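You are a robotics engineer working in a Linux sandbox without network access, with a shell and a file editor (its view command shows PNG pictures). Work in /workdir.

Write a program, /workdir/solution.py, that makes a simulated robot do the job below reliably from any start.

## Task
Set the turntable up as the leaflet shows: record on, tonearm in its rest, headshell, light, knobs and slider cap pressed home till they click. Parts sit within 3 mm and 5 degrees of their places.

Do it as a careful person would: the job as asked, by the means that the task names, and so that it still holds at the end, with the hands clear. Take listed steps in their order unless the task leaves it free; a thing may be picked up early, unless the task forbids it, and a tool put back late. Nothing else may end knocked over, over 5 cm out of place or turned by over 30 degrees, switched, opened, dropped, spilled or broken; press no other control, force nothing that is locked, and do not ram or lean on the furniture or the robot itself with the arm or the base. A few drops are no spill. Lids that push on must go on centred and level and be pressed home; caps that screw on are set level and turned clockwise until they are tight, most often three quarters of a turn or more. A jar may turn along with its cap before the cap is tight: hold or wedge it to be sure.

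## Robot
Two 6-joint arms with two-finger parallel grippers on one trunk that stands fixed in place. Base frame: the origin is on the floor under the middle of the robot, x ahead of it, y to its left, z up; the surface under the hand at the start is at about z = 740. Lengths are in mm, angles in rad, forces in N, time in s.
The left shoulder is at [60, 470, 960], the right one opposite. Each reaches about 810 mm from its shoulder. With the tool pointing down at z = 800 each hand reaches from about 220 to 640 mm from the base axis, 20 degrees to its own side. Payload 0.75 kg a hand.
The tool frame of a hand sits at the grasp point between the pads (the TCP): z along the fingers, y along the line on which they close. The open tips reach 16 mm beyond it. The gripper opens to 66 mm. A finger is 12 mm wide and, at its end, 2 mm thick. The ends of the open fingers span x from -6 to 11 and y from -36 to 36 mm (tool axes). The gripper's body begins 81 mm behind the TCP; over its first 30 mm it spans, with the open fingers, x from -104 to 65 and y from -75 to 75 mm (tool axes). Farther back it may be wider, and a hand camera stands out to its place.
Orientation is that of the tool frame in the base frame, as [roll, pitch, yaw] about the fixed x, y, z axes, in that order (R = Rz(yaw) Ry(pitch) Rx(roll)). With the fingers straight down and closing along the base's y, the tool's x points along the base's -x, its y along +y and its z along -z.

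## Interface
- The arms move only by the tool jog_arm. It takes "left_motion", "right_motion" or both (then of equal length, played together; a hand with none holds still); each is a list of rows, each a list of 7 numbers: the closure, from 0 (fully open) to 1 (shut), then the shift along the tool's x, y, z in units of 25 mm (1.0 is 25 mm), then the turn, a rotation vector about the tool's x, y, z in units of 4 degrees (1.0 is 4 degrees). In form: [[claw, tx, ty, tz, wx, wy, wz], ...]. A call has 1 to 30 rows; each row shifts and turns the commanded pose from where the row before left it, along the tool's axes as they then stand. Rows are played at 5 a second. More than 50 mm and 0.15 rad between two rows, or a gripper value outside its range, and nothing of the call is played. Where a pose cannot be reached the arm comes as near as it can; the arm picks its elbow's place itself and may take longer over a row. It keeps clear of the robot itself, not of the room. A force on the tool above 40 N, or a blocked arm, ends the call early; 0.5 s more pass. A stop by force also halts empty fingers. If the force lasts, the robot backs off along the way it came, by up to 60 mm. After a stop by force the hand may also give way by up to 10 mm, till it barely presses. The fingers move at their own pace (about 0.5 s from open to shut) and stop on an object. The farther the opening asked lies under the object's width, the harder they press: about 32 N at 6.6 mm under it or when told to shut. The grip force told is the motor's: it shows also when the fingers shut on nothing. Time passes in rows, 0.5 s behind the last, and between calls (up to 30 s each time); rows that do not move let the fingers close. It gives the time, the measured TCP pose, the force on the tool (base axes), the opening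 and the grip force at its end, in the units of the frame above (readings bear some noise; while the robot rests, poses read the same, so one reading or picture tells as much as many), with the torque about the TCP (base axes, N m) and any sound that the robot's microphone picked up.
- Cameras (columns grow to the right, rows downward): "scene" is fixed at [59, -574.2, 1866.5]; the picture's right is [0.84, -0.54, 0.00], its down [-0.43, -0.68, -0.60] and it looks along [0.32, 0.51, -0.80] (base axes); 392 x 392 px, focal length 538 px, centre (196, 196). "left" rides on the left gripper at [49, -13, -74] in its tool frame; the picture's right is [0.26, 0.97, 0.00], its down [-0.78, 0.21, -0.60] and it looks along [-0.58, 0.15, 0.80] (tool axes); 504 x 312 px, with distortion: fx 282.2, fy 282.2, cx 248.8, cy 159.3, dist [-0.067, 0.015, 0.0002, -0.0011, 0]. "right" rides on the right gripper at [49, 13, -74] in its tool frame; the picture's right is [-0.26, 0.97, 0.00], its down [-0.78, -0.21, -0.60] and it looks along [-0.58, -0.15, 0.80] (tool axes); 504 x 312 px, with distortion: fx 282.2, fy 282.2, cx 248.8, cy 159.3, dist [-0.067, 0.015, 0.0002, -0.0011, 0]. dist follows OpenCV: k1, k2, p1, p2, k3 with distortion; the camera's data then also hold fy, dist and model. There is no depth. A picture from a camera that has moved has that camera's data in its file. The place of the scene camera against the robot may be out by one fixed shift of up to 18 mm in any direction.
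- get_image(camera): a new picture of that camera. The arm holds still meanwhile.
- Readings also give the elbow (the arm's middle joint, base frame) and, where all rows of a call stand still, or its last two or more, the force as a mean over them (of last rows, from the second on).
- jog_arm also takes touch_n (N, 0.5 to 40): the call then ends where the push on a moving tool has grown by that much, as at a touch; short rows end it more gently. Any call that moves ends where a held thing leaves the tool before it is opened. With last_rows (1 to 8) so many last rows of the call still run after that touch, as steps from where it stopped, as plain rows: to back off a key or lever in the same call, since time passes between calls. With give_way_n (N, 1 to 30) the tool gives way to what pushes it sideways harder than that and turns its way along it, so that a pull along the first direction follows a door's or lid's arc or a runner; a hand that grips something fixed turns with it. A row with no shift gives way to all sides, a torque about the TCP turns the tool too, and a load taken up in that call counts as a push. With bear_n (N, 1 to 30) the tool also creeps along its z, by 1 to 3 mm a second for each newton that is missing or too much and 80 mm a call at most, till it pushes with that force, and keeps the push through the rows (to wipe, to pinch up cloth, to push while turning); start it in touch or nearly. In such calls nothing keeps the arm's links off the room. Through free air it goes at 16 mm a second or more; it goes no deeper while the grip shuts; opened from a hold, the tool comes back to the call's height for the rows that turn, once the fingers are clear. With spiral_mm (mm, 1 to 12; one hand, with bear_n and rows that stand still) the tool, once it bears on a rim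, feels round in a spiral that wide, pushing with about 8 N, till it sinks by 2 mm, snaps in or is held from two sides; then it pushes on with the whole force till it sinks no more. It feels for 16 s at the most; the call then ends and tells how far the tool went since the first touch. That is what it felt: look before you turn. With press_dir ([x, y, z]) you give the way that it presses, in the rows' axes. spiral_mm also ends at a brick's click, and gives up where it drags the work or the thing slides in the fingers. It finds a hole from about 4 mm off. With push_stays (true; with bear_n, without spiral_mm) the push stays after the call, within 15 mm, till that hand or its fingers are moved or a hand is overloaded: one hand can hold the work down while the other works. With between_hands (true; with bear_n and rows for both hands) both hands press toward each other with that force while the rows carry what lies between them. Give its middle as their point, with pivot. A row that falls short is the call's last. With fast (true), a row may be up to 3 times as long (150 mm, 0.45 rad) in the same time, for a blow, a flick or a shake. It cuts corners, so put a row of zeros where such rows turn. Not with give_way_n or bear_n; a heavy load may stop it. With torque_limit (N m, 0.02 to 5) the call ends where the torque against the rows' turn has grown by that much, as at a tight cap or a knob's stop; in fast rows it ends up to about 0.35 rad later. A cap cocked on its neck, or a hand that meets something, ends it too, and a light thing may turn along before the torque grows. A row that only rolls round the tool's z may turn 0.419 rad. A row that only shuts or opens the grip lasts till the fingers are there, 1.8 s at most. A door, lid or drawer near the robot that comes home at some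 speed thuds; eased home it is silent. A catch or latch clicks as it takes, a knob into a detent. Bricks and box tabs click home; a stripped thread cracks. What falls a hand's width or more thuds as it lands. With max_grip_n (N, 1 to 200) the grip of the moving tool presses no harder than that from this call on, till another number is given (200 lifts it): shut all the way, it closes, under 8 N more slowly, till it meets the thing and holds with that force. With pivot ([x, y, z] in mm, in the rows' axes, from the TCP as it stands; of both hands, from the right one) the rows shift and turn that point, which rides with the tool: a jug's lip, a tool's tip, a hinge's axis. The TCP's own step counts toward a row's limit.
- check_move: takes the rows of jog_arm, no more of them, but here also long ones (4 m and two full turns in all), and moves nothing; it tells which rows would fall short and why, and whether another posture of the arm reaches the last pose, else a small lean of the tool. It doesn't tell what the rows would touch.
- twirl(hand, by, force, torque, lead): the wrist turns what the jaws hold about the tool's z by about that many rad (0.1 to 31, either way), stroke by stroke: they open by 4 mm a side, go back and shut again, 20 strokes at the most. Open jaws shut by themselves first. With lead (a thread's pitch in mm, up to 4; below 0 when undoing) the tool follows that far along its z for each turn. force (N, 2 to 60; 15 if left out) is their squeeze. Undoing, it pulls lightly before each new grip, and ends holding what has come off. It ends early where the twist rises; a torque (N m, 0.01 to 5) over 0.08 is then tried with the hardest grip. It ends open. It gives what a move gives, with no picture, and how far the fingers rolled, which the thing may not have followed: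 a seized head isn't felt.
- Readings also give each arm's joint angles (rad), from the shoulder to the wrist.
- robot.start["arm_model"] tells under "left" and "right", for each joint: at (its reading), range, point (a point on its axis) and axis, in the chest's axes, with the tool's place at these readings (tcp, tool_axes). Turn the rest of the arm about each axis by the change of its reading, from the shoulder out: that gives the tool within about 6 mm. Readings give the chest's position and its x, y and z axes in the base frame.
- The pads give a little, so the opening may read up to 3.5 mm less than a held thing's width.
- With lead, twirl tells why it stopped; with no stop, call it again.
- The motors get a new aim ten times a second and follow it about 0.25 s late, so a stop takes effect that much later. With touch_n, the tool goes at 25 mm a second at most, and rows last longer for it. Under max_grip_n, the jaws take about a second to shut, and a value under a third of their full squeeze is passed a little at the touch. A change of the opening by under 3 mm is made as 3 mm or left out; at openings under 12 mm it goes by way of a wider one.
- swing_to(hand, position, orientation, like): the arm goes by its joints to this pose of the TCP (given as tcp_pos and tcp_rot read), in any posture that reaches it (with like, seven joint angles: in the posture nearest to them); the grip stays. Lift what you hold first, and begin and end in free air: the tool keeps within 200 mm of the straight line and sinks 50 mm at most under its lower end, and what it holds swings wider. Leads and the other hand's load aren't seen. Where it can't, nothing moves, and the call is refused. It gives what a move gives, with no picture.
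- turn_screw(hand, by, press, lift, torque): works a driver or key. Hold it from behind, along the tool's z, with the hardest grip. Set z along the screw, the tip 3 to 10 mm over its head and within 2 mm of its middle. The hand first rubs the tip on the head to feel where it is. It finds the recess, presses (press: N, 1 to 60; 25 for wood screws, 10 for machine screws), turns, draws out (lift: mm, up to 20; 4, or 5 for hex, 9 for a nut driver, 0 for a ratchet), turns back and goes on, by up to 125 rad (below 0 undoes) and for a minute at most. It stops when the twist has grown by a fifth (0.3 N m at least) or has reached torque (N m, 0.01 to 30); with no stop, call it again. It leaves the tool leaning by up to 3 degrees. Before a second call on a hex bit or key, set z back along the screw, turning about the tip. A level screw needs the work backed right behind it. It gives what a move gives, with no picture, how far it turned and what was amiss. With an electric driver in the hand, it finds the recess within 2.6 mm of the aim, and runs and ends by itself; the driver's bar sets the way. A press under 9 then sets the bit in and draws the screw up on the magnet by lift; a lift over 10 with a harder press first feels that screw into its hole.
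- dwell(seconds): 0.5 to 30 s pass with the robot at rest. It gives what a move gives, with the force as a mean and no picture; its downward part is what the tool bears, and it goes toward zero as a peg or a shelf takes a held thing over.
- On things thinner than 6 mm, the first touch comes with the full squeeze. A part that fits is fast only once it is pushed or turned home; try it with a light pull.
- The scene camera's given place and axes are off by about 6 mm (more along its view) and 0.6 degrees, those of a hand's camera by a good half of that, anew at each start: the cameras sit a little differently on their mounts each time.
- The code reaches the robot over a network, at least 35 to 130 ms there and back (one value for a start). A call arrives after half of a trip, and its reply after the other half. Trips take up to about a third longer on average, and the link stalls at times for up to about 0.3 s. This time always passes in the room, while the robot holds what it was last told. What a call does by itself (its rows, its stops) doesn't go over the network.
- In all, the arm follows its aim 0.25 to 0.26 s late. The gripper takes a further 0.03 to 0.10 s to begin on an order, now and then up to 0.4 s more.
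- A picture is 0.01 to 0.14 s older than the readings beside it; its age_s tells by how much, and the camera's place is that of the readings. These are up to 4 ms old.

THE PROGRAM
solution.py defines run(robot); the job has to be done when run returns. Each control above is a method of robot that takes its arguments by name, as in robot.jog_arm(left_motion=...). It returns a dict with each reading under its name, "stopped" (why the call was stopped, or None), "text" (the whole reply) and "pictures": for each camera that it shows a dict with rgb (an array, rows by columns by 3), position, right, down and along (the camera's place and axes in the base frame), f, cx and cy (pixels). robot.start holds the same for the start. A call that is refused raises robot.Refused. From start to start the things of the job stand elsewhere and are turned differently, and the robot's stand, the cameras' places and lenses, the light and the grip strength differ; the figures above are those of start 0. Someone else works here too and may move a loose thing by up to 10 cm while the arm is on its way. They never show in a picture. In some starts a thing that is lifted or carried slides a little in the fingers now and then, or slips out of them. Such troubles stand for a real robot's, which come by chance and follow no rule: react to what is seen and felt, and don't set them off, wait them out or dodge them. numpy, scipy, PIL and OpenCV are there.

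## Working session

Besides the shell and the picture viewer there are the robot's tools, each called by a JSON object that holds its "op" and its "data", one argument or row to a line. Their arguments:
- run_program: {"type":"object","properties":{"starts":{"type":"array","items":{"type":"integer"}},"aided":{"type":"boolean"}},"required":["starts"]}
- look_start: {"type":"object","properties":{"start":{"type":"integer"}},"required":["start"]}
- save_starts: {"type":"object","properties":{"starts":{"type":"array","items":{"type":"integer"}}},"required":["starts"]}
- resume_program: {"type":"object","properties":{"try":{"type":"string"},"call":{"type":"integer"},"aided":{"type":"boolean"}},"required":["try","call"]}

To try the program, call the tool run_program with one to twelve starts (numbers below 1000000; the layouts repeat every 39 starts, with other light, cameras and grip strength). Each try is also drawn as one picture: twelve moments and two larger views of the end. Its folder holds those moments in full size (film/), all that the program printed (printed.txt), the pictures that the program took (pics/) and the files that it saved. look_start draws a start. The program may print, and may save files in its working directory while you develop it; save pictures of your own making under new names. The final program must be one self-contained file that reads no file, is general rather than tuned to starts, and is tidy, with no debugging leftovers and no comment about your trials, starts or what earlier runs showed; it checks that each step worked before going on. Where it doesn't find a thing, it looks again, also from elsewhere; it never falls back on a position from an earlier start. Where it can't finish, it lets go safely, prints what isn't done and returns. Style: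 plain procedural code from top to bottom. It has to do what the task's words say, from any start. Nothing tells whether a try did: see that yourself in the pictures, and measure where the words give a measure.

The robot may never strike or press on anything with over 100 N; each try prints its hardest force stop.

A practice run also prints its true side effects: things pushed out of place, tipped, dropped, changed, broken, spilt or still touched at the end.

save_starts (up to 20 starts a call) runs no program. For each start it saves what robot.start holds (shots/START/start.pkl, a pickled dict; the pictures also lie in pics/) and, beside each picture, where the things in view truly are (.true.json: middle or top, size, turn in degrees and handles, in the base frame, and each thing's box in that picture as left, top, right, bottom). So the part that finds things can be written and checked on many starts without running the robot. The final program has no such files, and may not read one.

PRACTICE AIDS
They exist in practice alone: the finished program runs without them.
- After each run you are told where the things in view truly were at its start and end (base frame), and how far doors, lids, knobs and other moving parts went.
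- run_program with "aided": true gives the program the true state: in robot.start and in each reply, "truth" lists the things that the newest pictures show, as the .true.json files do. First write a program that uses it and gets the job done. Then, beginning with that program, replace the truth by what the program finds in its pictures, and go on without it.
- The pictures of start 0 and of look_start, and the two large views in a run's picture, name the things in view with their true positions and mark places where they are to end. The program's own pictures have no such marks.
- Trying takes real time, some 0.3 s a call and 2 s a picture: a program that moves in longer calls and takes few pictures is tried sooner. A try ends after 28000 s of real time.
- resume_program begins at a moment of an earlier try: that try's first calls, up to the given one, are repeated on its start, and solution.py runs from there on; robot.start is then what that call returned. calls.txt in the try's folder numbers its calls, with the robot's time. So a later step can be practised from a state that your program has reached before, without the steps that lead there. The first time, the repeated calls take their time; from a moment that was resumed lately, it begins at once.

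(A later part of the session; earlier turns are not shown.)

```bash
cd /workdir && cat src/00_head.py src/10_geom.py src/20_shapes.py src/25_base.py src/27_parts.py
```

```text
"""Sets the turntable up as its leaflet shows, with two arms and their hand cameras."""
from contextlib import suppress
from itertools import islice, product
from types import SimpleNamespace

import cv2
import numpy as np
from scipy.spatial import ConvexHull
from scipy.spatial.transform import Rotation

EYE = np.eye(3)
UP = EYE[2]
TABLE = 740.0

# The arms: waist, shoulder, elbow, forearm, wrist and roll.
SHOULDERS = {"left": np.array([60.0, 470, 960]), "right": np.array([60.0, -470, 960])}
JOINT_SIGNS = {"left": np.array([-1, 1, 1, -1, 1, -1]), "right": np.ones(6)}
JOINT_AXES = np.array([2, 1, 1, 2, 1, 2])
LINKS = [(offset, ((axis + 1) % 3, (axis + 2) % 3)) for axis, offset in
         zip(JOINT_AXES, [(0, 0, 0), (0, 0, 0), (59.55, 0, 300), (0, 0, 300), (0, 0, 0), (0, 0, 0)])]
HAND_LENGTH = 199.8
FULL_OPENING = 66.0
TIP = np.array([2.9, 0, 16])
STANDOFF = 42.0
SIGHT_SLANT = -28
VIEW_AIM = np.array([0, -0.18, 0.984])
FOREARM_RADIUS = 42.0
TRUNK_FRONT, STAND_FRONT, STAND_TOP = 90.0, 182.0, 840.0
OTHER = {"left": "right", "right": "left"}
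LEAST_BEND = 0.15
MASSES = [(1, 0.8, (10, 0, 210)), (2, 0.32, (0, 0, 110)), (3, 0.41, (0, 0, -45)), (4, 0.115, (0, 0, 42)),
          (5, 0.85, (-17, 0, 112))]
COMPLIANCE = np.array([12.5, 4.4, 4.3, 18, 14, 18]) / 1e6
SAG = np.array([0, 2.6, 2.2, 9, 7, 0]) / 1000
FRICTION = np.array([4, 12.5, 7.5, 2.5, 2.5, 4]) / 1000
ROW_UNITS = np.repeat([25, np.radians(4)], 3)

# How far off the mount, the six links and the camera may be: three shifts and three turns each.
ERROR_SPREADS = np.repeat([[3, 0.005]] + 6 * [[0.7, 0.002]] + [[3, 0.004]], 3, axis=1)
ERROR_SPREADS[range(1, 7), 3 + JOINT_AXES] = [0.02, 0.01, 0.01, 0.045, 0.045, 0.045]

# For each colour, how redness, yellowness and brightness drop at its outer edge, and how much any edge counts.
COLOURS = ["any", "dark", "light", "steel", "red", "yellow", "blue", "green", "gold", "orange", "teal", "wood"]
TINTS = np.array([[0, 0, 0, 1], [0, 0, -0.6, 0.2], [0, 0, 0.6, 0.2], [-0.3, -1, 0, 0.55], [1, 0, 0, 0.1],
                  [0, 1, 0, 0.1], [-0.3, -1, 0, 0.1], [-1, 0, 0, 0.1], [0.3, 1, 0, 0.15], [1, 0.4, 0, 0.1],
                  [-1, -0.5, 0, 0.1], [1, 0.6, 0, 0.3]], np.float32)
EDGE_NOISE = 1.5
LEAST_EVIDENCE = 10
LEAST_SUPPORT = {"rack": 0.48, "light": 0.58}

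# The ranges of hue, saturation and brightness of the things' colours, with the table at TABLE_TINT.
TABLE_TINT = np.array([1, 0.913, 0.733])
TABLE_PAINT = ((33, 0.17, 0.45), (50, 0.38, 2))
PAINTS = [("red", (-20, 0.35, 0.25), (14, 1, 9)), ("red", (-25, 0.14, 0.25), (20, 1, 9)),
          ("blue", (205, 0.3, 0.25), (245, 1, 9)), ("blue", (200, 0.1, 0.25), (265, 1, 9)),
          ("orange", (14, 0.5, 0.3), (27, 1, 9)), ("wood", (25, 0.38, 0.3), (35, 0.75, 9)),
          ("yellow", (35, 0.42, 0.3), (62, 1, 9)), ("green", (95, 0.3, 0.25), (157, 1, 9)),
          ("teal", (150, 0.3, 0.08), (200, 1, 9)), ("grey", (-30, 0, 0.2), (330, 0.15, 9)),
          ("white", (-30, 0, 0.9), (330, 0.13, 9)), ("white", (-30, 0, 0.5), (330, 0.16, 9))]

# The turntable's base, in its own frame: x toward the controls, y toward the back.
DECK = 45.5
POST, PIVOT, REST, SOCKET, TAB = (-64, 12), (58, 50), (58, -12), (4, -84), (126, -80)
KNOB_SPOTS = {"red": (126, 72), "yellow": (126, 22), "blue": (126, -28)}
BARE_POSTS = {"light": (SOCKET, 17.9), "tonearm": (PIVOT, 34),
              **{colour + " knob": (spot, 5.9) for colour, spot in KNOB_SPOTS.items()}}
BRACE_SPOTS = np.array([(20, 92, DECK), (100, 97, DECK), (95, -98, DECK), (25, -55, DECK), (-20, -92, DECK),
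                        (-54, 12, DECK + 39)])
DISCS = ("slipmat", "record")
STANCE_KEYS = ("cost", "tool", "pose", "back", "away", "askew", "opening")
LEG_COST = 5.0
AWKWARD_COST = 19.0
STAGING_AIMS = [(300, 0), (330, 130), (330, -130), (360, 260), (360, -260), (450, 240), (450, -240)]

# Spots on the table to look at, and views of the base: spot, distance, side, tilt and spin of the tool.
SURVEY = [(x, side * y) for side in (1, -1)
          for x, y in ((470, 40), (300, 100), (300, 330), (470, 460), (640, 350), (470, 240), (640, 120))]
TOUR = [((90, 0), 330, 0, 10, 0), ((60, 0), 310, 50, 15, 0), ((60, 0), 310, -50, 15, 0), ((70, 20), 300, 0, 20, 90),
        ((70, -20), 300, 0, 30, 180), ((40, 0), 290, 45, 30, 180), ((40, 0), 290, -45, 30, -90)]

JOB = SimpleNamespace()
ARMS = {}
PLACES = {}
SHAPES = {}
STOWAGE = []
PARTS = {}
THINGS = []


class Setback(Exception):
    """A step that didn't work and may be tried again."""


class Missing(Setback):
    """The named thing isn't where it was noted."""


# ---------------------------------------------------------------- poses

def rot(vector):
    return cv2.Rodrigues(np.asarray(vector, float))[0]


def rx(degrees):
    return rot([np.radians(degrees), 0, 0])


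def ry(degrees):
    return rot([0, np.radians(degrees), 0])


def rz(degrees):
    return rot([0, 0, np.radians(degrees)])


def pose(R=EYE, t=(0, 0, 0)):
    T = np.eye(4)
    T[:3, :3], T[:3, 3] = R, t
    return T


def shift(*t):
    return pose(EYE, np.ravel(t))


def inv(T):
    return pose(T[:3, :3].T, -T[:3, :3].T @ T[:3, 3])


def apply(T, X):
    return np.asarray(X, float) @ T[:3, :3].T + T[:3, 3]


def step_pose(v):
    """The pose of a small step: three shifts and a rotation vector."""
    return pose(rot(v[3:6]), v[:3])


def step_of(T):
    return np.r_[T[:3, 3], Rotation.from_matrix(T[:3, :3]).as_rotvec()]


def moved(T, t):
    """T shifted by t in the outer frame."""
    return shift(t) @ T


def squared_up(R):
    u, _, v = np.linalg.svd(R)
    return u @ v


def unit(v):
    v = np.asarray(v, float)
    return v / (np.linalg.norm(v, axis=-1, keepdims=True) + 1e-12)


def norm(v):
    return np.linalg.norm(v, axis=-1)


def angle_between(A, B):
    return np.degrees(norm(step_of(inv(A) @ B)[3:]))


def heading(v):
    return np.degrees(np.arctan2(v[1], v[0]))


def wrap(degrees):
    return (degrees + 180) % 360 - 180


def carry_matrix(T):
    """Turns a small step in T's own frame into the same step in the outer frame."""
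    R, t = T[:3, :3], T[:3, 3]
    return np.block([[R, np.cross(t, R.T).T], [np.zeros((3, 3)), R]])


# ---------------------------------------------------------------- shapes
# A shape is a list of convex solids and printed lines. Each is cut into short edges that carry
# the normals of the faces beside them, a point on their inner side and the colour found there.

def cut_edges(a, b, na, nb, inner, colour, weight, printed):
    count = np.ceil(norm(b - a) / np.clip(norm(b - a) / 40, 1.5, 6)).astype(int)
    i = np.repeat(np.arange(len(a)), count)
    along = ((np.arange(len(i)) - np.repeat(np.cumsum(count) - count, count) + 0.5) / count[i])[:, None]
    return dict(mid=a[i] + along * (b - a)[i], run=((b - a) / count[:, None])[i], na=na[i], nb=nb[i],
                inner=np.broadcast_to(inner, a.shape)[i], colour=np.full(len(i), COLOURS.index(colour)),
                weight=np.full(len(i), float(weight)), printed=np.full(len(i), printed))


def solid(points, colour, weight=1.0, T=np.eye(4), rounded=False):
    """The hull of points given in frame T. Its bounds are a box there, or a cylinder about z if rounded."""
    low, high = np.min(points, 0), np.max(points, 0)
    bounds = inv(T @ shift((low + high) / 2)), (high - low) / 2, rounded * (high - low)[:2].min() / 2
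    points = apply(T, points)
    hull = ConvexHull(points)
    face, corner = np.nonzero(hull.neighbors > np.arange(len(hull.simplices))[:, None])
    na, nb = hull.equations[face, :3], hull.equations[hull.neighbors[face, corner], :3]
    bent = (na * nb).sum(1) < 0.99999
    a, b = (points[hull.simplices[face, (corner + k) % 3]][bent] for k in (1, 2))
    middle = points.mean(0)
    return dict(edges=cut_edges(a, b, na[bent], nb[bent], middle, colour, weight, False), points=points,
                planes=np.unique(hull.equations.round(5), axis=0), middle=middle,
                radius=norm(points - middle).max(), bounds=bounds, colour=colour)


def circle_points(r, z):
    a = np.linspace(0, 2 * np.pi, int(np.clip(4 * r, 24, 120)), endpoint=False)
    return np.c_[r * np.cos(a), r * np.sin(a), np.full(len(a), float(z))]


def turned(profile, colour, T=np.eye(4), weight=1.0):
    """A solid of revolution about z, from (radius, height) pairs."""
    widest = max(r for r, _ in profile)
    ring = circle_points(widest, 0) / widest
    return solid(np.vstack([ring * r + [0, 0, z] for r, z in profile]), colour, weight, T, rounded=True)


def rod(r, z0, z1, colour, T=np.eye(4), ends=(0, 0), weight=1.0):
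    """A cylinder about z, with chamfers of the given sizes at its two ends."""
    profile = {(r - ends[0], z0), (r, z0 + ends[0]), (r, z1 - ends[1]), (r - ends[1], z1)}
    return turned(sorted(profile), colour, T, weight)


def block(low, high, colour, fillet=0.0, weight=1.0, T=np.eye(4)):
    low, high = np.array(low, float), np.array(high, float)
    signs = np.array(list(product((-1, 1), repeat=3)))
    ball = unit([v for v in product(range(3), repeat=3) if max(v) == 2]) if fillet else np.zeros((1, 3))
    points = (low + high) / 2 + signs[:, None] * ((high - low) / 2 - fillet + fillet * ball)
    return solid(points.reshape(-1, 3), colour, weight, T)


def printed_lines(a, b, inner, facing, colour, weight=1.0):
    a, b = np.array(a, float), np.array(b, float)
    facing = np.broadcast_to(np.array(facing, float), a.shape)
    return dict(edges=cut_edges(a, b, facing, facing, inner, colour, weight, True))


def printed_circle(r, z, colour, T=np.eye(4), hole=False, facing=1, weight=1.0):
    """A circle on a face across z; the colour lies inside it, or outside if it is a hole."""
    ring = circle_points(r, z)
    inner = apply(T, ring * [1.5, 1.5, 1] if hole else ring * [0.5, 0.5, 1])
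    return printed_lines(apply(T, ring), apply(T, np.roll(ring, 1, 0)), inner, facing * T[:3, 2], colour, weight)


def printed_box(half_x, half_y, z, colour, T=np.eye(4), facing=1, weight=1.0):
    corners = apply(T, [(half_x, half_y, z), (-half_x, half_y, z), (-half_x, -half_y, z), (half_x, -half_y, z)])
    return printed_lines(corners, np.roll(corners, 1, 0), corners.mean(0), facing * T[:3, 2], colour, weight)


def shape(pieces, paint=None, painted=None, order=1, rests=(EYE,)):
    """A shape whose first solids have the paint. It looks the same after 1 / order of a turn about z."""
    edges = {key: np.concatenate([p["edges"][key] for p in pieces]) for key in pieces[0]["edges"]}
    edges["piece"] = np.concatenate([np.full(len(p["edges"]["mid"]), i) for i, p in enumerate(pieces)])
    solids = [p for p in pieces if "planes" in p]
    points = np.vstack([s["points"] for s in solids])
    middle = (points.min(0) + points.max(0)) / 2
    return dict(edges=edges, solids=solids, points=points, middle=middle, radius=norm(points - middle).max(), order=order,
                paint=paint, painted=np.vstack([s["points"] for s in solids[:painted]]),
                rests=[pose(R, [0, 0, -(points @ R[2]).min()]) for R in rests])


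def only_edges(piece, wanted):
    """The piece, of which only the edges at the wanted places are looked for."""
    piece["edges"]["weight"] *= wanted(*piece["edges"]["mid"].T)
    return piece


def distance_to(s, X):
    """The signed distance of points from the bounds of a solid."""
    T, half, corner = s["bounds"]
    d = np.abs(apply(T, X)) - half
    flat = d[:, :2] + corner
    across = norm(np.maximum(flat, 0)) + np.minimum(flat.max(1), 0) - corner
    return np.hypot(np.maximum(across, 0), np.maximum(d[:, 2], 0)) + np.minimum(np.maximum(across, d[:, 2]), 0)


def hidden(X, eye, solids, margin):
    """Which points are cut off from the eye by the solids, grown by the margin."""
    out = np.zeros(len(X), bool)
    ray = X - eye
    square = (ray * ray).sum(1)
    for s in solids:
        to = s["middle"] - eye
        near = norm(np.clip(ray @ to / square, 0, 1)[:, None] * ray - to) < s["radius"] + 2 * max(margin, 0)
        near = np.flatnonzero(near & ~out)
        if len(near):
            slope = ray[near] @ s["planes"][:, :3].T
            height = s["planes"][:, :3] @ eye + s["planes"][:, 3] - margin
            t = -height / np.where(np.abs(slope) < 1e-9, 1e-9, slope)
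            enter = np.where(slope <= -1e-9, t, 0).max(1)
            leave = np.where(slope > -1e-9, t, 1).min(1)
            out[near] = np.maximum(enter, 0) < np.minimum(leave, 1)
    return out


# ---------------------------------------------------------------- the hand and the turntable's base

def finger_shape(width):
    """The two fingers in the tool's frame. Only the edges that stand against the background are looked for."""
    pieces = []
    for side in (-1, 1):
        def across(points):
            return (np.array(points) + [0, width / 2, 0]) * [1, side, 1]

        def on_outline(x, y, z):
            return (z > 15.9) | (z > -30) & ((x > 0) == (side * y - width / 2 > 0.85 + 0.27 * (16 - z)))

        corners = [*product((-2.1, 7.9), (0, 1.7), [16]), *product((-24, 20), (6.1, 28.7), [-45])]
        pieces.append(only_edges(solid(across(corners), "dark"), on_outline))
        ring = circle_points(10, 0)[:, [0, 2, 1]]
        boss = [ring + (x, y, z) for x, z in ((17, -50), (19, -66)) for y in (5, 28)]
        pieces.append(solid(across(np.vstack(boss + [[(-24, 6, -45), (-24, 29, -45)]])), "dark", 0))
    return shape(pieces)


def hand_spheres(hand, width):
    """Spheres (x, y, z, radius) that cover the hand, with a margin that grows away from the fingertips."""
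    spheres = []
    for z, side in product((16, 12, 8, 3, -3, -10, -18, -27, -36, -45), (-1, 1)):
        back = (16 - z) / 61
        for x, y in product((-2.1 - 20 * back, 2.9 - 5 * back, 7.9 + 10 * back), (8 * back, 1.7 + 25 * back)):
            spheres.append((x, side * (width / 2 + y), z, 0.3 + 4 * back))
    spheres += [(x, side * (width / 2 + 17), z, 17) for x, z, side in product((-12, 14), (-56, -74), (-1, 1))]
    spheres += [(x, y, -97, 21) for x, y in product((-8, 8), range(-60, 61, 20))]
    spheres += [(x, y, -112, 29) for x, y in product((-45, -66, -87), (-6, 6))]
    spheres += [(*ARMS[hand].camera[:2, 3], -90, 22), (28, 0, -102, 22)]
    spheres += [(0, 0, z, 38) for z in (-130, -165, -200)]
    return np.array(spheres, float)


def base_shape():
    body = block((-160, -110, 0), (160, 110, DECK), "dark", fillet=6.3, weight=0.5)
    pieces = [only_edges(body, lambda x, y, z: z > 12)]
    for colour, spot in KNOB_SPOTS.items():
        T = shift(*spot, DECK)
        pieces += [printed_circle(15.5, 0, colour, T), printed_circle(11.9, 0, colour, T, hole=True),
                   rod(2.95, 2, 14.5, "any", T, (0, 0.6), 0.5)]
    T = shift(*PIVOT, DECK)
    pieces += [rod(17, 0, 11.8, "dark", T, (0, 0.7), 0.5), rod(3.95, 11.8, 26.7, "any", T, (0, 0.8), 0.5)]
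    T = shift(*SOCKET, DECK)
    pieces += [rod(8.95, 0, 12.2, "any", T, (0, 0.5)), printed_circle(3.3, 12.2, "light", T, hole=True, weight=0.5)]
    T = shift(*POST, DECK)
    pieces += [printed_circle(12, 1.9, "light", T), rod(4.9, 1.9, 17.8, "gold", T, (0, 0.8))]
    T = shift(*REST, DECK)
    pieces += [block((-7.8, -3.9, 0), (7.8, 3.9, 26.6), "dark", weight=0.5, T=T)]
    pieces += [block((x, -3.9, 26.6), (x + 3.2, 3.9, 33.6), "dark", weight=0.5, T=T) for x in (-7.8, 4.6)]
    T = shift(*TAB, DECK)
    pieces += [block((-3.9, -0.95, 0), (3.9, 0.95, 11.7), "any", weight=0.5, T=T),
               printed_box(20, 2, 0, "dark", T, weight=0.5)]
    return shape(pieces)


def bystander_shapes():
    """The things that stay where they are."""
    rack = [block((-70, -55, 0), (70, 55, 8), "wood")]
    rack += [block((-70, y - 3, 8), (70, y + 3, 40), "wood") for y in (-35, -23, 23, 35)]
    tray = [block((-30, -55, 0), (30, 55, 16), "wood"), printed_circle(3.5, 16, "dark", shift(0, 30, 0))]
    tray += [block((x, -37, 16), (x + 5.7, -15, 19.5), "any", weight=0.5) for x in (-15.7, 10)]
    leaflet = [block((-210, 0, 0), (210, 3, 302), "light", T=shift(0, -98, 3) @ pose(rx(-29))),
               block((-190, 20, 0), (190, 96, 190), "any", weight=0)]
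    unseen = [block((150, -600, 0), (900, 600, 190), "any"), block((590, -400, 0), (900, 400, 270), "any")]
    return {"unseen": shape(unseen), "rack": shape(rack), "tray": shape(tray, "wood", 1), "leaflet": shape(leaflet)}


# ---------------------------------------------------------------- the parts
# Each part's frame has z up as the part is to sit; the counterweight's z is its bore.

def grips(point, closing, approach, width, reach, tilts=np.arange(-180, 180, 7.5), sides=(1, -1), cost=0.0):
    """Ways to hold a part at a point: the fingertips reach so far beyond it, tilted about the closing line."""
    found = []
    for tilt, side in product(tilts, sides):
        y, z = side * unit(closing), rot(unit(closing) * np.radians(tilt)) @ approach
        R = np.c_[np.cross(y, z), y, z]
        found.append((pose(R, point - R @ (TIP - [0, 0, reach])), width, cost))
    return found


def add_part(name, paint, pieces, holds, seat, engaged, way=-UP, order=1, flips=False, rests=(EYE,), clicks=False,
             hover=12, nose=(0, 0, 0), host=None, painted=None):
    """Notes a part, which is pushed home the given way."""
    form = SHAPES[name] = shape(pieces, paint, painted, order, rests)
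    turns = [pose(rz(360 * k / order)) for k in range(order)]
    turns += [T @ shift(form["middle"]) @ pose(rx(180)) @ shift(-form["middle"]) for T in turns if flips]
    tools, widths, costs = map(np.array, zip(*holds))
    PARTS[name] = SimpleNamespace(
        holds=tools, widths=widths, costs=costs, turns=np.array(turns), round=order > 6, seat=seat,
        engaged=engaged, way=np.array(way, float), clicks=clicks, hover=hover, nose=nose, host=host)


def platter_pieces():
    pieces = [dict(edges=only_edges(rod(75, 0, 14.7, "any"), lambda x, y, z: z < 14)["edges"])]
    for inner, outer, count in ((62, 75, 24), (19.4, 27.7, 12)):
        pieces += [printed_circle(outer, 15, "any"), printed_circle(inner, 15, "any", hole=True)]
        half = inner * np.tan(np.pi / count)
        pieces += [block((inner, -half, 0), (outer - 0.6, half, 15), "any", weight=0, T=pose(rz(360 * k / count)))
                   for k in range(count)]
    return pieces + [only_edges(block((27, -5.4, 0), (62.5, 5.4, 14.8), "any", weight=2, T=pose(rz(angle))),
                                lambda x, y, z: np.abs(np.hypot(x, y) - 45) < 16) for angle in (0, 120, 240)]


def disc_pieces(radius, colour, circles):
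    return [rod(radius, 0, 2, colour)] + [printed_circle(r, z, ink, hole=hole, facing=z - 1)
                                          for r, ink, hole in circles for z in (0, 2)]


def describe_parts():
    """The parts in the leaflet's order."""
    X, Y, down, lengthwise = EYE[0], EYE[1], -UP, pose(rx(-90))
    post, tube = shift(*POST, DECK + 2), shift(*PIVOT, DECK + 30.8)
    upright = np.arange(-67.5, 68, 7.5)

    add_part("hub", "yellow", [rod(26, 0, 4, "gold"), rod(17.9, 4, 19, "any", ends=(0, 0.6)), printed_circle(17.3, 19, "any"),
                     rod(3.5, 19, 41.5, "any", ends=(0, 0.6))],
             grips((0, 0, 13), Y, down, 36, 6, sides=[1]), post, 16, order=36)
    add_part("platter", "grey", platter_pieces(), grips((0, 0, 9), Y, down, 55.4, 6, np.arange(-15, 53, 7.5)),
             post @ shift(0, 0, 4), 15, order=3, flips=True, hover=35, host="hub")
    PARTS["platter"].round = True
    add_part("slipmat", "teal", disc_pieces(83.7, "teal", [(3.6, "teal", True), (50, "light", True), (54.8, "light", False),
                                                   (70.3, "light", True), (75, "light", False)]),
             grips((76, 0, 1), UP, -X, 2, 7, [0], [1]), post @ shift(0, 0, 19), 13, order=36, flips=True, rests=(rx(90), EYE), host="hub")
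    add_part("adapter", "orange", [turned([(18.4, 0), (18.7, 0.3), (18.7, 11), (15.8, 16)], "orange"),
                         printed_circle(15.8, 16, "any"), printed_circle(3.6, 16, "any", hole=True),
                         printed_circle(3.6, 0, "any", hole=True, facing=-1)],
             grips((0, 0, 8), Y, down, 37.4, 4, sides=[1]), post @ shift(0, 0, 21), 21, order=36, host="hub")
    add_part("record", "red", [rod(44, 0, 2, "red", weight=0)] + disc_pieces(87.4, "dark", [(19.3, "red", True), (44, "red", False)]),
             grips((79.5, 0, 1), UP, -X, 2, 7, [0], [1]), post @ shift(0, 0, 21), 11, order=36, flips=True, rests=(rx(90), EYE), host="adapter", painted=1)

    T = shift(0, 0, 19) @ lengthwise
    add_part("tonearm", "grey", [rod(14, 0, 27.1, "any", ends=(0.7, 0.9)), rod(4, -84.2, -13.4, "any", T),
                         rod(6.25, -100, -84.2, "any", T, (0.3, 0.3)), rod(4.5, 13.4, 49, "any", T, (0, 0.5)),
                         printed_circle(3.15, -100, "dark", T, facing=-1, weight=2)],
             [hold for turn in (0, -25, 25) for hold in
              grips((0, 0, 16), rz(turn) @ X, down, 28, 8, upright, cost=abs(turn) / 40)],
             shift(*PIVOT, DECK + 11.8), 15)
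    add_part("counterweight", "odd", [rod(14, -8, 8, "any", ends=(0.6, 0.6))] +
             [printed_circle(4.5, 8 * side, "dark", facing=side) for side in (1, -1)],
             grips((0, 0, 0), Y, X, 28, 5, np.arange(-90, 91, 7.5), [1]), tube @ shift(0, 28, 0) @ lengthwise, 29, way=-Y,
             order=36, flips=True, hover=7, host="tonearm")
    add_part("headshell", "red", [block((-9, -46.2, 2), (9, -6.2, 4.3), "red"), block((-7.8, -41.7, -12.5), (7.8, -11.2, 2), "red"),
                           rod(5.55, -6.2, 0, "any", lengthwise), rod(3, 0, 9.9, "gold", lengthwise, (0, 0.5)),
                           block((9, -40, 3.8), (21.5, -36.7, 4.8), "any")],
             grips((0, -21, -1), X, down, 18, 6, upright), tube @ shift(0, -100, 0), 10, way=Y, clicks=True, hover=8, nose=(0, 10, 0), host="tonearm", painted=2)

    for colour, spot in KNOB_SPOTS.items():
        add_part(colour + " knob", colour, [rod(10.55, 0, 18.8, colour, ends=(0, 0.7)), printed_circle(6.6, 19, colour, hole=True)],
                 grips((0, 0, 11.5), Y, down, 21, 6, sides=[1]) + grips((0, 0, 14), Y, down, 21, 4, upright, [1], 1.5),
                 shift(*spot, DECK + 2.5), 12, order=36, clicks=True)
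    add_part("cap", "green", [block((-7.2, -11.1, 0), (7.2, 11.1, 17), "green", 2.2), printed_box(1.1, 9.1, 17, "light"),
                     printed_box(4.6, 1.25, 0, "dark", facing=-1)],
             grips((0, 0, 9.5), Y, down, 22, 3, sides=[1]) + grips((0, 0, 10), X, down, 14.4, 4, sides=[1]) +
             grips((0, 0, 8.5), UP, X, 17, 3), shift(*TAB, DECK + 2.5), 9.5, order=2, rests=(ry(90), EYE), clicks=True)
    add_part("light", "white", [rod(6.85, 0, 40, "any", ends=(0.5, 0.7)), rod(3, -10.8, 0, "gold", ends=(0.5, 0)),
                       dict(edges=only_edges(rod(6.9, 27.2, 34.3, "blue"), lambda x, y, z: np.abs(z - 30.7) > 3)["edges"])],
             grips((0, 0, 22), Y, down, 13.7, 2.5, sides=[1]) + grips((0, 0, 14.6), UP, X, 51, 2.5, [0], cost=1.5),
             shift(*SOCKET, DECK + 12.2), 11, order=36, rests=(ry(90),), clicks=True, nose=(0, 0, -11), painted=1)

    THINGS.extend([*DISCS, "rack", "tray", "leaflet", *(name for name in PARTS if name not in DISCS)])
    for name in DISCS:
        SHAPES[name]["rests"][0][2, 3] += 8
        STOWAGE.extend((name, "rack", shift(0, y, 0) @ SHAPES[name]["rests"][0]) for y in (-28, 30))
    STOWAGE.append(("counterweight", "tray", shift(0, -25.5, 30) @ lengthwise))
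```

```bash
cd /workdir && cat src/30_fit.py src/40_kin.py src/50_move.py
```

```text
# ---------------------------------------------------------------- fitting shapes to pictures

def project(view, X):
    z = np.maximum(X[..., 2], 1e-3)
    x, y = X[..., 0] / z, X[..., 1] / z
    k1, k2, p1, p2, _ = view["dist"]
    r2 = np.minimum(x * x + y * y, 4)
    s = 1 + r2 * (k1 + r2 * k2)
    return np.stack([view["f"] * (x * s + 2 * p1 * x * y + p2 * (r2 + 2 * x * x)) + view["cx"],
                     view["fy"] * (y * s + p1 * (r2 + 2 * y * y) + 2 * p2 * x * y) + view["cy"]], -1)


def rays(view, pixels):
    K = np.array([[view["f"], 0, view["cx"]], [0, view["fy"], view["cy"]], [0, 0, 1]])
    xy = cv2.undistortPoints(np.asarray(pixels, float).reshape(-1, 1, 2), K, view["dist"]).reshape(-1, 2)
    return np.c_[xy, np.ones(len(xy))]


def in_picture(view, pixels, border=2):
    h, w = view["rgb"].shape[:2]
    return ((pixels >= border) & (pixels <= [w - 1 - border, h - 1 - border])).all(-1)


def pick_pixels(image, pixels, way=cv2.INTER_LINEAR):
    maps = pixels.astype(np.float32).reshape(-1, pixels.shape[-2], 2)
    out = cv2.remap(image, maps, None, way, borderMode=cv2.BORDER_REPLICATE)
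    return out.reshape(pixels.shape[:-1] + image.shape[2:])


def outline(view, form, T, blockers=(), most=700):
    """Samples of the visible outline of a shape whose pose in the camera's frame is T."""
    e = form["edges"]
    eye = inv(T)[:3, 3]
    sight = eye - e["mid"]
    a, b = (e["na"] * sight).sum(1), (e["nb"] * sight).sum(1)
    i = np.flatnonzero(np.where(e["printed"], a > 0.12 * norm(sight), a * b < 0) & (e["weight"] > 0))
    Y = apply(T, e["mid"][i])
    at = project(view, Y)
    keep = (Y[:, 2] > 15) & in_picture(view, at, 3)
    i, Y, at = i[keep], Y[keep], at[keep]
    run = project(view, Y + e["run"][i] @ T[:3, :3].T) - at
    length = norm(run)
    gap = max(2.0, length.sum() / most)
    keep = np.diff(np.floor(np.cumsum(length) / gap), prepend=0) > 0
    keep[keep] = ~hidden(e["mid"][i[keep]], eye, form["solids"], -0.25)
    for other, T_other, margin in blockers:
        back = inv(T_other)
        keep[keep] = ~hidden(apply(back, Y[keep]), back[:3, 3], other["solids"], margin)
    i, Y, at, run = i[keep], Y[keep], at[keep], run[keep]
    normal = unit(run[:, ::-1] * [1, -1])
    inward = project(view, Y + 0.2 * unit(e["inner"][i] - e["mid"][i]) @ T[:3, :3].T) - at
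    normal *= np.where((inward * normal).sum(1) > 0, -1, 1)[:, None]
    return dict(X=e["mid"][i], at=at, normal=normal, colour=e["colour"][i], piece=e["piece"][i],
                weight=e["weight"][i])


def tint(rgb):
    """Redness, yellowness and the logarithm of brightness."""
    r, g, b = np.moveaxis(np.maximum(rgb, 0), -1, 0)
    level = (r + g + b) / 3 + 25
    return np.stack([(r - g) / level, ((r + g) / 2 - b) / level, np.log(level - 15)], -1)


def edge_score(change, level, tint_change, colour):
    """How much a change of colour, from inside to outside, looks like the edge of that colour."""
    size = norm(change)
    hint = TINTS[colour]
    gate = np.clip(hint[..., 3] - 6 * (tint_change * hint[..., :3]).sum(-1), 0.03, 1)
    return gate * size / (size + 0.2 * level + 10)


def edge_candidates(view, line, reach):
    """Offsets and scores of the edges that lie across each sample of an outline."""
    s = np.arange(-reach - 1.5, reach + 1.51, 0.5)
    along = line["normal"][:, None, ::-1] * [1, -1]
    at = line["at"][:, None] + s[:, None] * line["normal"][:, None]
    profile = sum(pick_pixels(view["image"], at + k * along, cv2.INTER_CUBIC) for k in (-1, 0, 1)) / 3
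    change = (profile[:, 3:-1] + profile[:, 4:] - profile[:, 1:-3] - profile[:, :-4]) * 0.6
    tints = tint(profile)
    score = edge_score(change, norm(profile[:, 2:-2]), tints[:, 4:] - tints[:, :-4], line["colour"][:, None])
    size = norm(change)
    before, here, after = size[:, :-2], size[:, 1:-1], size[:, 2:]
    peak = (here >= before) & (here > after)
    offset = s[3:-3] + 0.25 * (before - after) / np.minimum(before - 2 * here + after, -1e-6) * peak
    return offset, score[:, 1:-1] * peak


def pixel_motion(view, T, X):
    """How the pictures of points move with a small step of their shape."""
    at = project(view, apply(T, X))
    ways = [np.broadcast_to(a, X.shape) for a in EYE] + [np.cross(a, X) for a in EYE]
    return np.stack([(project(view, apply(T, X + 1e-3 * way)) - at) * 1e3 for way in ways], -1)


def search(view, form, T, spread, blockers=(), tries=2500, keep=1):
    """The best poses near T, drawn at random with the given spread and narrowed down."""
    line = outline(view, form, T, blockers, most=160)
    if len(line["X"]) < 12:
        return [T]
    if "slopes" not in view:
        soft = cv2.GaussianBlur(view["image"], (0, 0), 1.1)
        both = np.dstack([soft, tint(soft)])
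        view["slopes"] = 3 * np.gradient(both, axis=1), 3 * np.gradient(both, axis=0), norm(soft)
    dx, dy, level = view["slopes"]
    motion = pixel_motion(view, T, line["X"]) @ spread
    nx, ny = line["normal"].T[:, None, :, None].astype(np.float32)

    def rate(z):
        at = np.rint(line["at"] + np.einsum("nij,kj->kni", motion, z)).astype(int)
        seen = in_picture(view, at)
        u, v = np.moveaxis(at * seen[..., None], -1, 0)
        change = dx[v, u] * nx + dy[v, u] * ny
        score = edge_score(change[..., :3], level[v, u], change[..., 3:], line["colour"])
        return np.where(seen, score, 0.1) @ line["weight"] / line["weight"].sum() - 0.004 * (z * z).sum(1)

    rng = np.random.default_rng(0)
    z = rng.normal(size=(tries, spread.shape[1]))
    score = np.concatenate([rate(part) for part in np.array_split(z, tries // 400 + 1)])
    best = np.argsort(-score)[:12]
    z, score = z[best], score[best]
    for size in (0.4, 0.25, 0.15, 0.1, 0.05):
        trial = z[:, None] + size * rng.normal(size=(len(z), 30, z.shape[1]))
        trial[:, 0] = z
        rating = rate(trial.reshape(-1, z.shape[1])).reshape(len(z), -1)
        z, score = trial[np.arange(len(z)), rating.argmax(1)], rating.max(1)
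    found = []
    for k in np.argsort(-score):
        if all(norm(motion @ (z[k] - other)).mean() > 3 for other in found):
            found.append(z[k])
    return [T @ step_pose(spread @ x) for x in found[:keep]]


def refine(view, form, T, prior, spread, blockers=(), widths=(2.5, 1.2, 0.7)):
    """Draws the shape's outline onto the picture's edges. Steps from the prior pose are spread @ z."""
    z = np.linalg.lstsq(spread, step_of(inv(prior) @ T), rcond=None)[0]
    result = dict(T=T, support=0.0, count=0, evidence=0.0, information=np.zeros((6, 6)))
    for width in widths:
        T = prior @ step_pose(spread @ z)
        line = outline(view, form, T, blockers)
        if len(line["X"]) < 10:
            return dict(result, support=0.0, evidence=0.0)
        offset, score = edge_candidates(view, line, np.ceil(2.5 * width))
        J = np.einsum("ni,nij->nj", line["normal"], pixel_motion(view, T, line["X"]))
        A, z0, rows = J @ spread, z, np.arange(len(J))
        for w in (width, width, 0.8 * width, 0.7 * width, 0.7 * width):
            miss = offset - (A @ (z - z0))[:, None]
            likely = score ** 2 * np.exp(-0.5 * (miss / w) ** 2)
            best = likely.argmax(1)
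            weight = line["weight"] * likely[rows, best] / (likely[rows, best] + 0.06) / (EDGE_NOISE * max(w, 0.6)) ** 2
            z = z + np.linalg.solve((A.T * weight) @ A + np.eye(len(z)), (A.T * weight) @ miss[rows, best] - z)
        hit = (score * (np.abs(offset - (A @ (z - z0))[:, None]) < 1.0)).max(1)
        good = np.clip((hit - 0.1) / 0.2, 0, 1)
        result = dict(T=prior @ step_pose(spread @ z), support=good @ line["weight"] / line["weight"].sum(),
                      count=len(J), evidence=(good - 0.4) @ line["weight"], information=(J.T * weight) @ J,
                      line=line, good=good, miss=miss[rows, best], surprise=norm(z))
    return result


def fit(view, form, T, spread, blockers=(), tries=2500, keep=2):
    """The pose of a shape in the camera's frame, from a guess T that is known to within the spread."""
    starts = search(view, form, T, spread, blockers, tries, keep)
    return max((refine(view, form, start, T, spread, blockers) for start in starts), key=lambda r: r["evidence"])


# ---------------------------------------------------------------- the arms' geometry

def link_frames(hand, q, true=True):
    """The frames of the six links and of the tool: as they truly stand, or as the motors read."""
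    q = np.asarray(q, float) * JOINT_SIGNS[hand]
    errors = ARMS[hand].error_poses if true else [np.eye(4)] * 7
    T, frames = shift(SHOULDERS[hand]) @ errors[0], []
    for j, (offset, (a, b)) in enumerate(LINKS):
        joint = np.tile(shift(offset), q.shape[:-1] + (1, 1))
        joint[..., a, a] = joint[..., b, b] = np.cos(q[..., j])
        joint[..., b, a], joint[..., a, b] = np.sin(q[..., j]), -np.sin(q[..., j])
        T = T @ joint @ errors[j + 1]
        frames.append(T)
    return np.stack(frames + [T @ shift(0, 0, HAND_LENGTH)], -3)


def tool_pose(hand, q=None, true=True):
    return link_frames(hand, ARMS[hand].q if q is None else q, true)[..., 6, :, :]


def joint_axes(hand, frames):
    axes = np.stack([frames[..., j, :3, axis] for j, axis in enumerate(JOINT_AXES)], -2)
    return axes * JOINT_SIGNS[hand][:, None]


def jacobian(hand, q, point=(0, 0, 0)):
    """How a point of the tool moves and turns with each joint, in the robot's axes."""
    frames = link_frames(hand, q)
    axes = joint_axes(hand, frames)
    lever = (frames[..., 6:, :3, :] @ np.r_[point, 1]) - frames[..., :6, :3, 3]
    return np.swapaxes(np.concatenate([np.cross(axes, lever), axes], -1), -1, -2)


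def gap_between(A, B, point=(0, 0, 0)):
    """The shift of a point and the turn that lead from pose A to pose B, in the outer axes."""
    return np.r_[apply(B, point) - apply(A, point), step_of(B @ inv(A))[3:]]


def rough_joints(hand, T, wrist_side):
    """Joint readings for tool poses, good to a few mm, with the wrist bent to one side; NaN out of reach."""
    arm = ARMS[hand]
    T = inv(shift(SHOULDERS[hand]) @ arm.error_poses[0]) @ T
    x, y, z = np.moveaxis(T[..., :3, 3] - HAND_LENGTH * T[..., :3, 2], -1, 0)
    upper, fore = norm(LINKS[2][0]), norm(LINKS[3][0])
    crook = np.arctan2(LINKS[2][0][0], LINKS[2][0][2])
    cosine = (x * x + y * y + z * z - upper ** 2 - fore ** 2) / (2 * upper * fore)
    bend = np.where(np.abs(cosine) < np.cos(LEAST_BEND), np.arccos(np.clip(cosine, -1, 1)), np.nan)
    waist = np.arctan2(y, x)
    lean = np.arctan2(np.hypot(x, y), z) - np.arctan2(fore * np.sin(bend), upper + fore * np.cos(bend))
    c, s = np.cos(lean + bend), np.sin(lean + bend)
    forearm_axes = np.array([[np.cos(waist) * c, np.sin(waist) * c, -s], [-np.sin(waist), np.cos(waist), 0 * s],
                             [np.cos(waist) * s, np.sin(waist) * s, c]])
    M = np.einsum("ij...,...jk->ik...", forearm_axes, T[..., :3, :3])
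    q = np.stack([waist, lean - crook, bend + crook, np.arctan2(wrist_side * M[1, 2], wrist_side * M[0, 2]),
                  wrist_side * np.arccos(np.clip(M[2, 2], -1, 1)),
                  np.arctan2(wrist_side * M[2, 1], -wrist_side * M[2, 0])], -1)
    return (q - arm.errors[range(1, 7), 3 + JOINT_AXES]) * JOINT_SIGNS[hand]


def exact_joints(hand, T, q):
    """The joint readings near q at which the tool stands at T."""
    scale = np.repeat([1, 200], 3)
    for _ in range(4):
        J = jacobian(hand, q) * scale[:, None]
        step = np.linalg.solve(J.T @ J + np.eye(6), J.T @ (gap_between(tool_pose(hand, q), T) * scale))
        q = q + step * min(1, 0.3 / (np.abs(step).max() + 1e-9))
    return q


def joint_room(hand, q):
    """How far the joints are from their limits and the wrist from standing straight."""
    low, high = ARMS[hand].limits.T
    room = np.minimum(np.minimum(q - low, high - q).min(-1), np.abs(q[..., 4]) - 0.15)
    return np.nan_to_num(room, nan=-1)


def sag(hand, q):
    """How far the joints give under the arm's own weight."""
    frames = link_frames(hand, q)
    axes, torque = joint_axes(hand, frames), 0
    for link, mass, middle in MASSES:
        lever = frames[..., link, None, :3, :] @ np.r_[middle, 1] - frames[..., :6, :3, 3]
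        torque = torque - 9.81e-3 * mass * np.cross(axes, lever)[..., 2] * (np.arange(6) <= link)
    return torque * SAG


def camera_pose(hand):
    """Where the camera truly sits in the tool's frame."""
    return ARMS[hand].camera @ ARMS[hand].error_poses[7]


def sighting_slopes(hand, q, stand):
    """How the seen pose of a stand of the base (or of the fingers, for None) changes with the unknowns."""
    frames = link_frames(hand, q)
    eye = frames[6] @ camera_pose(hand)
    thing = frames[6] if stand is None else JOB.stands[stand]
    arm_slopes = np.zeros((6, 2, 8, 6))
    for k, frame in enumerate([shift(SHOULDERS[hand]), *frames[:6], eye]):
        if stand is not None or k == 7:
            arm_slopes[:, list(ARMS).index(hand), k] = -carry_matrix(inv(thing) @ frame)
    stand_slopes = np.zeros((6, len(JOB.stands), 3))
    if stand is not None:
        stand_slopes[:, stand] = np.eye(6)[:, [0, 1, 5]]
    noise = carry_matrix(inv(thing) @ frames[6]) * np.repeat([0.15, 0.0005], 3)
    return inv(eye) @ thing, np.c_[arm_slopes.reshape(6, -1), stand_slopes.reshape(6, -1)], noise @ noise.T


def calibrate():
    """Fits the errors of the arms' mounts, links and cameras to all sightings of the fingers and of the base."""
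    weights = 1 / np.r_[np.tile(ERROR_SPREADS.ravel(), 2), np.tile([30, 30, 0.15], len(JOB.stands))] ** 2
    for turn in range(4):
        errors = np.ravel([arm.errors for arm in ARMS.values()])
        H, pull = np.diag(weights), -weights * np.r_[errors, np.zeros(3 * len(JOB.stands))]
        for s in JOB.sightings:
            expected, A, noise = sighting_slopes(s["hand"], s["q"], s["stand"])
            miss = step_of(inv(s["T"]) @ expected)
            W = np.linalg.inv(np.linalg.inv(s["information"] + 1e-6 * np.eye(6)) + noise)
            s["misfit"] = miss @ W @ miss
            W = W / (1 + s["misfit"] / 30) if turn > 1 else W
            H, pull = H + A.T @ W @ A, pull - A.T @ W @ miss
        step = np.linalg.solve(H, pull)
        for arm, change in zip(ARMS.values(), step[:len(errors)].reshape(2, 8, 6)):
            arm.errors = arm.errors + change
            arm.error_poses = [step_pose(e) for e in arm.errors]
        JOB.stands = [T @ step_pose([dx, dy, 0, 0, 0, yaw])
                      for T, (dx, dy, yaw) in zip(JOB.stands, step[len(errors):].reshape(-1, 3))]
    JOB.doubt = np.linalg.inv(H)


# ---------------------------------------------------------------- moving the arms

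def read_pose(reply, hand):
    return pose(Rotation.from_euler("xyz", reply[hand + "_tcp_rot"]).as_matrix(), reply[hand + "_tcp_pos"])


def listen(reply):
    """Notes when the part that is being fitted has clicked home."""
    if "snap" in str(reply.get("heard")):
        JOB.clicked.add(JOB.part)
    return reply


def take_readings(reply):
    """Notes a reply. The joint readings are coarse, so they are fused with the finer pose reading."""
    for hand, arm in ARMS.items():
        q = np.delete(reply[hand + "_joint angles"], 2)
        J, weights = jacobian(hand, q), np.repeat([1 / 0.1 ** 2, 1 / 0.001 ** 2], 3)
        miss = gap_between(tool_pose(hand, q, true=False), read_pose(reply, hand))
        arm.q = q + np.linalg.solve((J.T * weights) @ J + np.eye(6) / 0.00055 ** 2, (J.T * weights) @ miss)
        arm.width = reply[hand + "_gripper_width"]
        arm.force = np.array(reply.get(hand + "_mean force", reply[hand + "_ft_force"]))
    JOB.reply = reply
    return listen(reply)


def play(hand, aims, rest=3):
    """Sends the arm through joint aims, one row each, and lets it come to rest. Tells why it was stopped, if it was."""
    arm = ARMS[hand]
    poses = tool_pose(hand, np.array([arm.aim, *aims]), true=False)
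    steps = [step_of(inv(a) @ b) / ROW_UNITS for a, b in zip(poses, poses[1:])] + rest * [np.zeros(6)]
    rows = [[float(arm.claw), *step.tolist()] for step in steps]
    for first in range(0, len(rows), 30):
        try:
            reply = take_readings(JOB.robot.jog_arm(**{hand + "_motion": rows[first:first + 30]}))
        except JOB.robot.Refused as refusal:
            reply = dict(stopped=str(refusal))
        if reply["stopped"]:
            break
    if reply["stopped"]:
        arm.aim, arm.aim_is_sure = arm.q - sag(hand, arm.q), False
    elif len(aims):
        arm.aim = aims[-1]
    return reply["stopped"]


def aim_for(hand, q, way):
    """The aim that brings the joints to q when they go the given way: it leads them by their sag and friction."""
    return q - sag(hand, q) - ARMS[hand].bias + FRICTION * way


def learn_bias(hand, before, way):
    """Notes what sag and friction leave unexplained in the joints that have just moved the way they were driven."""
    arm = ARMS[hand]
    slipped = ((arm.q - before) * way > 0.002) & arm.aim_is_sure
    arm.bias = np.clip(arm.bias + 0.55 * slipped * (aim_for(hand, arm.q, way) - arm.aim), -0.03, 0.03)


def glide(hand, T, pace=12, rest=3, free=True):
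    """Moves the tool straight to T at about pace mm a row. If it is free of any touch, the joints' bias is learnt."""
    arm = ARMS[hand]
    start, path = tool_pose(hand), [arm.q]
    gap = gap_between(start, T)
    count = int(max(norm(gap[:3]) / pace, norm(gap[3:]) / 0.07)) + 1
    shares = np.arange(1, count + 1) / count
    for s in shares:
        path.append(exact_joints(hand, pose(rot(s * gap[3:]) @ start[:3, :3], start[:3, 3] + s * gap[:3]), path[-1]))
    path = np.array(path)
    if joint_room(hand, path[-1]) < -0.1 or norm(gap_between(tool_pose(hand, path[-1]), T)[:3]) > 4:
        raise Setback("a pose is out of reach")
    ways = np.tanh(np.diff(path, axis=0) * count / 0.0015)
    if play(hand, aim_for(hand, path[1:], ways), rest):
        raise Setback("the hand was stopped")
    if free:
        learn_bias(hand, path[0], ways[-1])


def settle(hand, T, point, within, axis=np.zeros(3), tries=6, free=True):
    """Nudges the tool till the given point of it lies where T has it. Small misses along the axis don't count."""
    arm = ARMS[hand]
    for attempt in range(tries + 1):
        gap = gap_between(tool_pose(hand), T, point)
        gap[:3] -= axis * np.clip(gap[:3] @ axis, -1, 1)
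        if norm(gap[:3]) < within and norm(gap[3:]) < 0.02 or attempt == tries:
            return norm(gap[:3])
        J = jacobian(hand, arm.q, point) * np.repeat([1, 40], 3)[:, None]
        damping = np.diag([15, 15, 15, 90, 90, 20]) ** 2
        step = 0.8 * np.linalg.solve(J.T @ J + damping, J.T @ (gap * np.repeat([1, 40], 3)))
        way, before = np.sign(step) * (np.abs(step) * norm(J.T) > 0.2), arm.q
        aim = aim_for(hand, arm.q + step, 0.85 * way)
        aim = np.where(way * (aim - arm.aim) < np.abs(step), arm.aim + step * np.abs(way), aim)
        if play(hand, [aim], rest=2):
            raise Setback("the hand was stopped")
        if free:
            learn_bias(hand, before, way)


def swing(hand, q, halvings=3):
    """Moves the arm by its joints to the readings q, in stretches that each keep close to a straight line."""
    arm = ARMS[hand]
    arm.retreat = None
    aim = np.clip(aim_for(hand, q, np.tanh((q - arm.q) / 0.05)), *arm.limits.T)
    path = tool_pose(hand, np.linspace(arm.aim, aim, 9), true=False)
    at = path[:, :3, 3]
    curved = norm(at - np.linspace(at[0], at[-1], 9)).max() > 110 or at[:, 2].min() < at[[0, -1], 2].min() - 30
    if halvings and curved:
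        middles = arm.q + np.outer([0.5, 0.4, 0.6, 0.3, 0.7, 0.2, 0.8], q - arm.q)
        swing(hand, middles[np.minimum(np.abs(middles[:, 4]), 0.3).argmax()], halvings - 1)
        swing(hand, q, halvings - 1)
        return
    try:
        stopped = take_readings(JOB.robot.swing_to(
            hand=hand, position=at[-1].tolist(), like=np.insert(aim, 2, 0).tolist(),
            orientation=Rotation.from_matrix(path[-1, :3, :3]).as_euler("xyz").tolist()))["stopped"]
    except JOB.robot.Refused:
        trace("swing refused", q=arm.q, to=q)
        stopped = play(hand, np.linspace(arm.aim, aim, int(np.abs(aim - arm.aim).sum() / 0.06) + 2)[1:])
    arm.aim, arm.aim_is_sure = aim, not stopped and np.abs(arm.q - q).max() < 0.25
    if not arm.aim_is_sure:
        arm.aim = arm.q - sag(hand, arm.q)
        raise Setback("a swing went astray")


def withdraw(hand):
    """Takes a hand back out of close quarters, by the way that was noted for it."""
    arm = ARMS[hand]
    if arm.retreat is not None:
        T, arm.retreat = arm.retreat, None
        glide(hand, T, pace=6, free=False)


def set_opening(hand, width):
    ARMS[hand].claw = float(np.clip(1 - width / FULL_OPENING, 0, 1))
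    play(hand, [], rest=3)


def take_picture(hand):
    """A picture of a hand's camera, with the camera's true place."""
    return make_view(hand, listen(JOB.robot.get_image(camera=hand))["pictures"][hand])


def make_view(hand, picture):
    arm = ARMS[hand]
    rgb = np.asarray(picture["rgb"])
    return dict(hand=hand, q=arm.q, width=arm.width, rgb=rgb, image=rgb.astype(np.float32), f=picture["f"],
                fy=picture.get("fy", picture["f"]), cx=picture["cx"] - 0.5, cy=picture["cy"] - 0.5,
                dist=np.array(picture.get("dist", np.zeros(5)), float), T=tool_pose(hand) @ camera_pose(hand))


def wake_up(robot):
    """Sets up what is known about the arms from the start's readings."""
    JOB.robot, JOB.sightings, JOB.stands, JOB.seated, JOB.part, JOB.handled = robot, [], [], {}, None, set()
    JOB.clicked, JOB.ends_known, JOB.last_seen, JOB.failed_turns, JOB.towed = set(), set(), {}, [], np.zeros(3)
    JOB.evidence, JOB.bare_table, JOB.table_colour = {}, np.zeros((0, 2)), 140 * TABLE_TINT
    for notes in (PLACES, STOWAGE, THINGS):
        notes.clear()
    for hand in SHOULDERS:
        picture = robot.start["pictures"][hand]
        eye = pose(squared_up(np.c_[picture["right"], picture["down"], picture["along"]]), picture["position"])
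        ARMS[hand] = SimpleNamespace(
            limits=np.delete(robot.start["arm_model"][hand]["range"], 2, 0), errors=np.zeros((8, 6)),
            error_poses=[np.eye(4)] * 8, camera=inv(read_pose(robot.start, hand)) @ eye,
            claw=0.0, bias=np.zeros(6), aim_is_sure=False, held=None, hold=None, retreat=None, mishaps=0)
    take_readings(robot.start)
    for hand, arm in ARMS.items():
        arm.aim = arm.q - sag(hand, arm.q)
```

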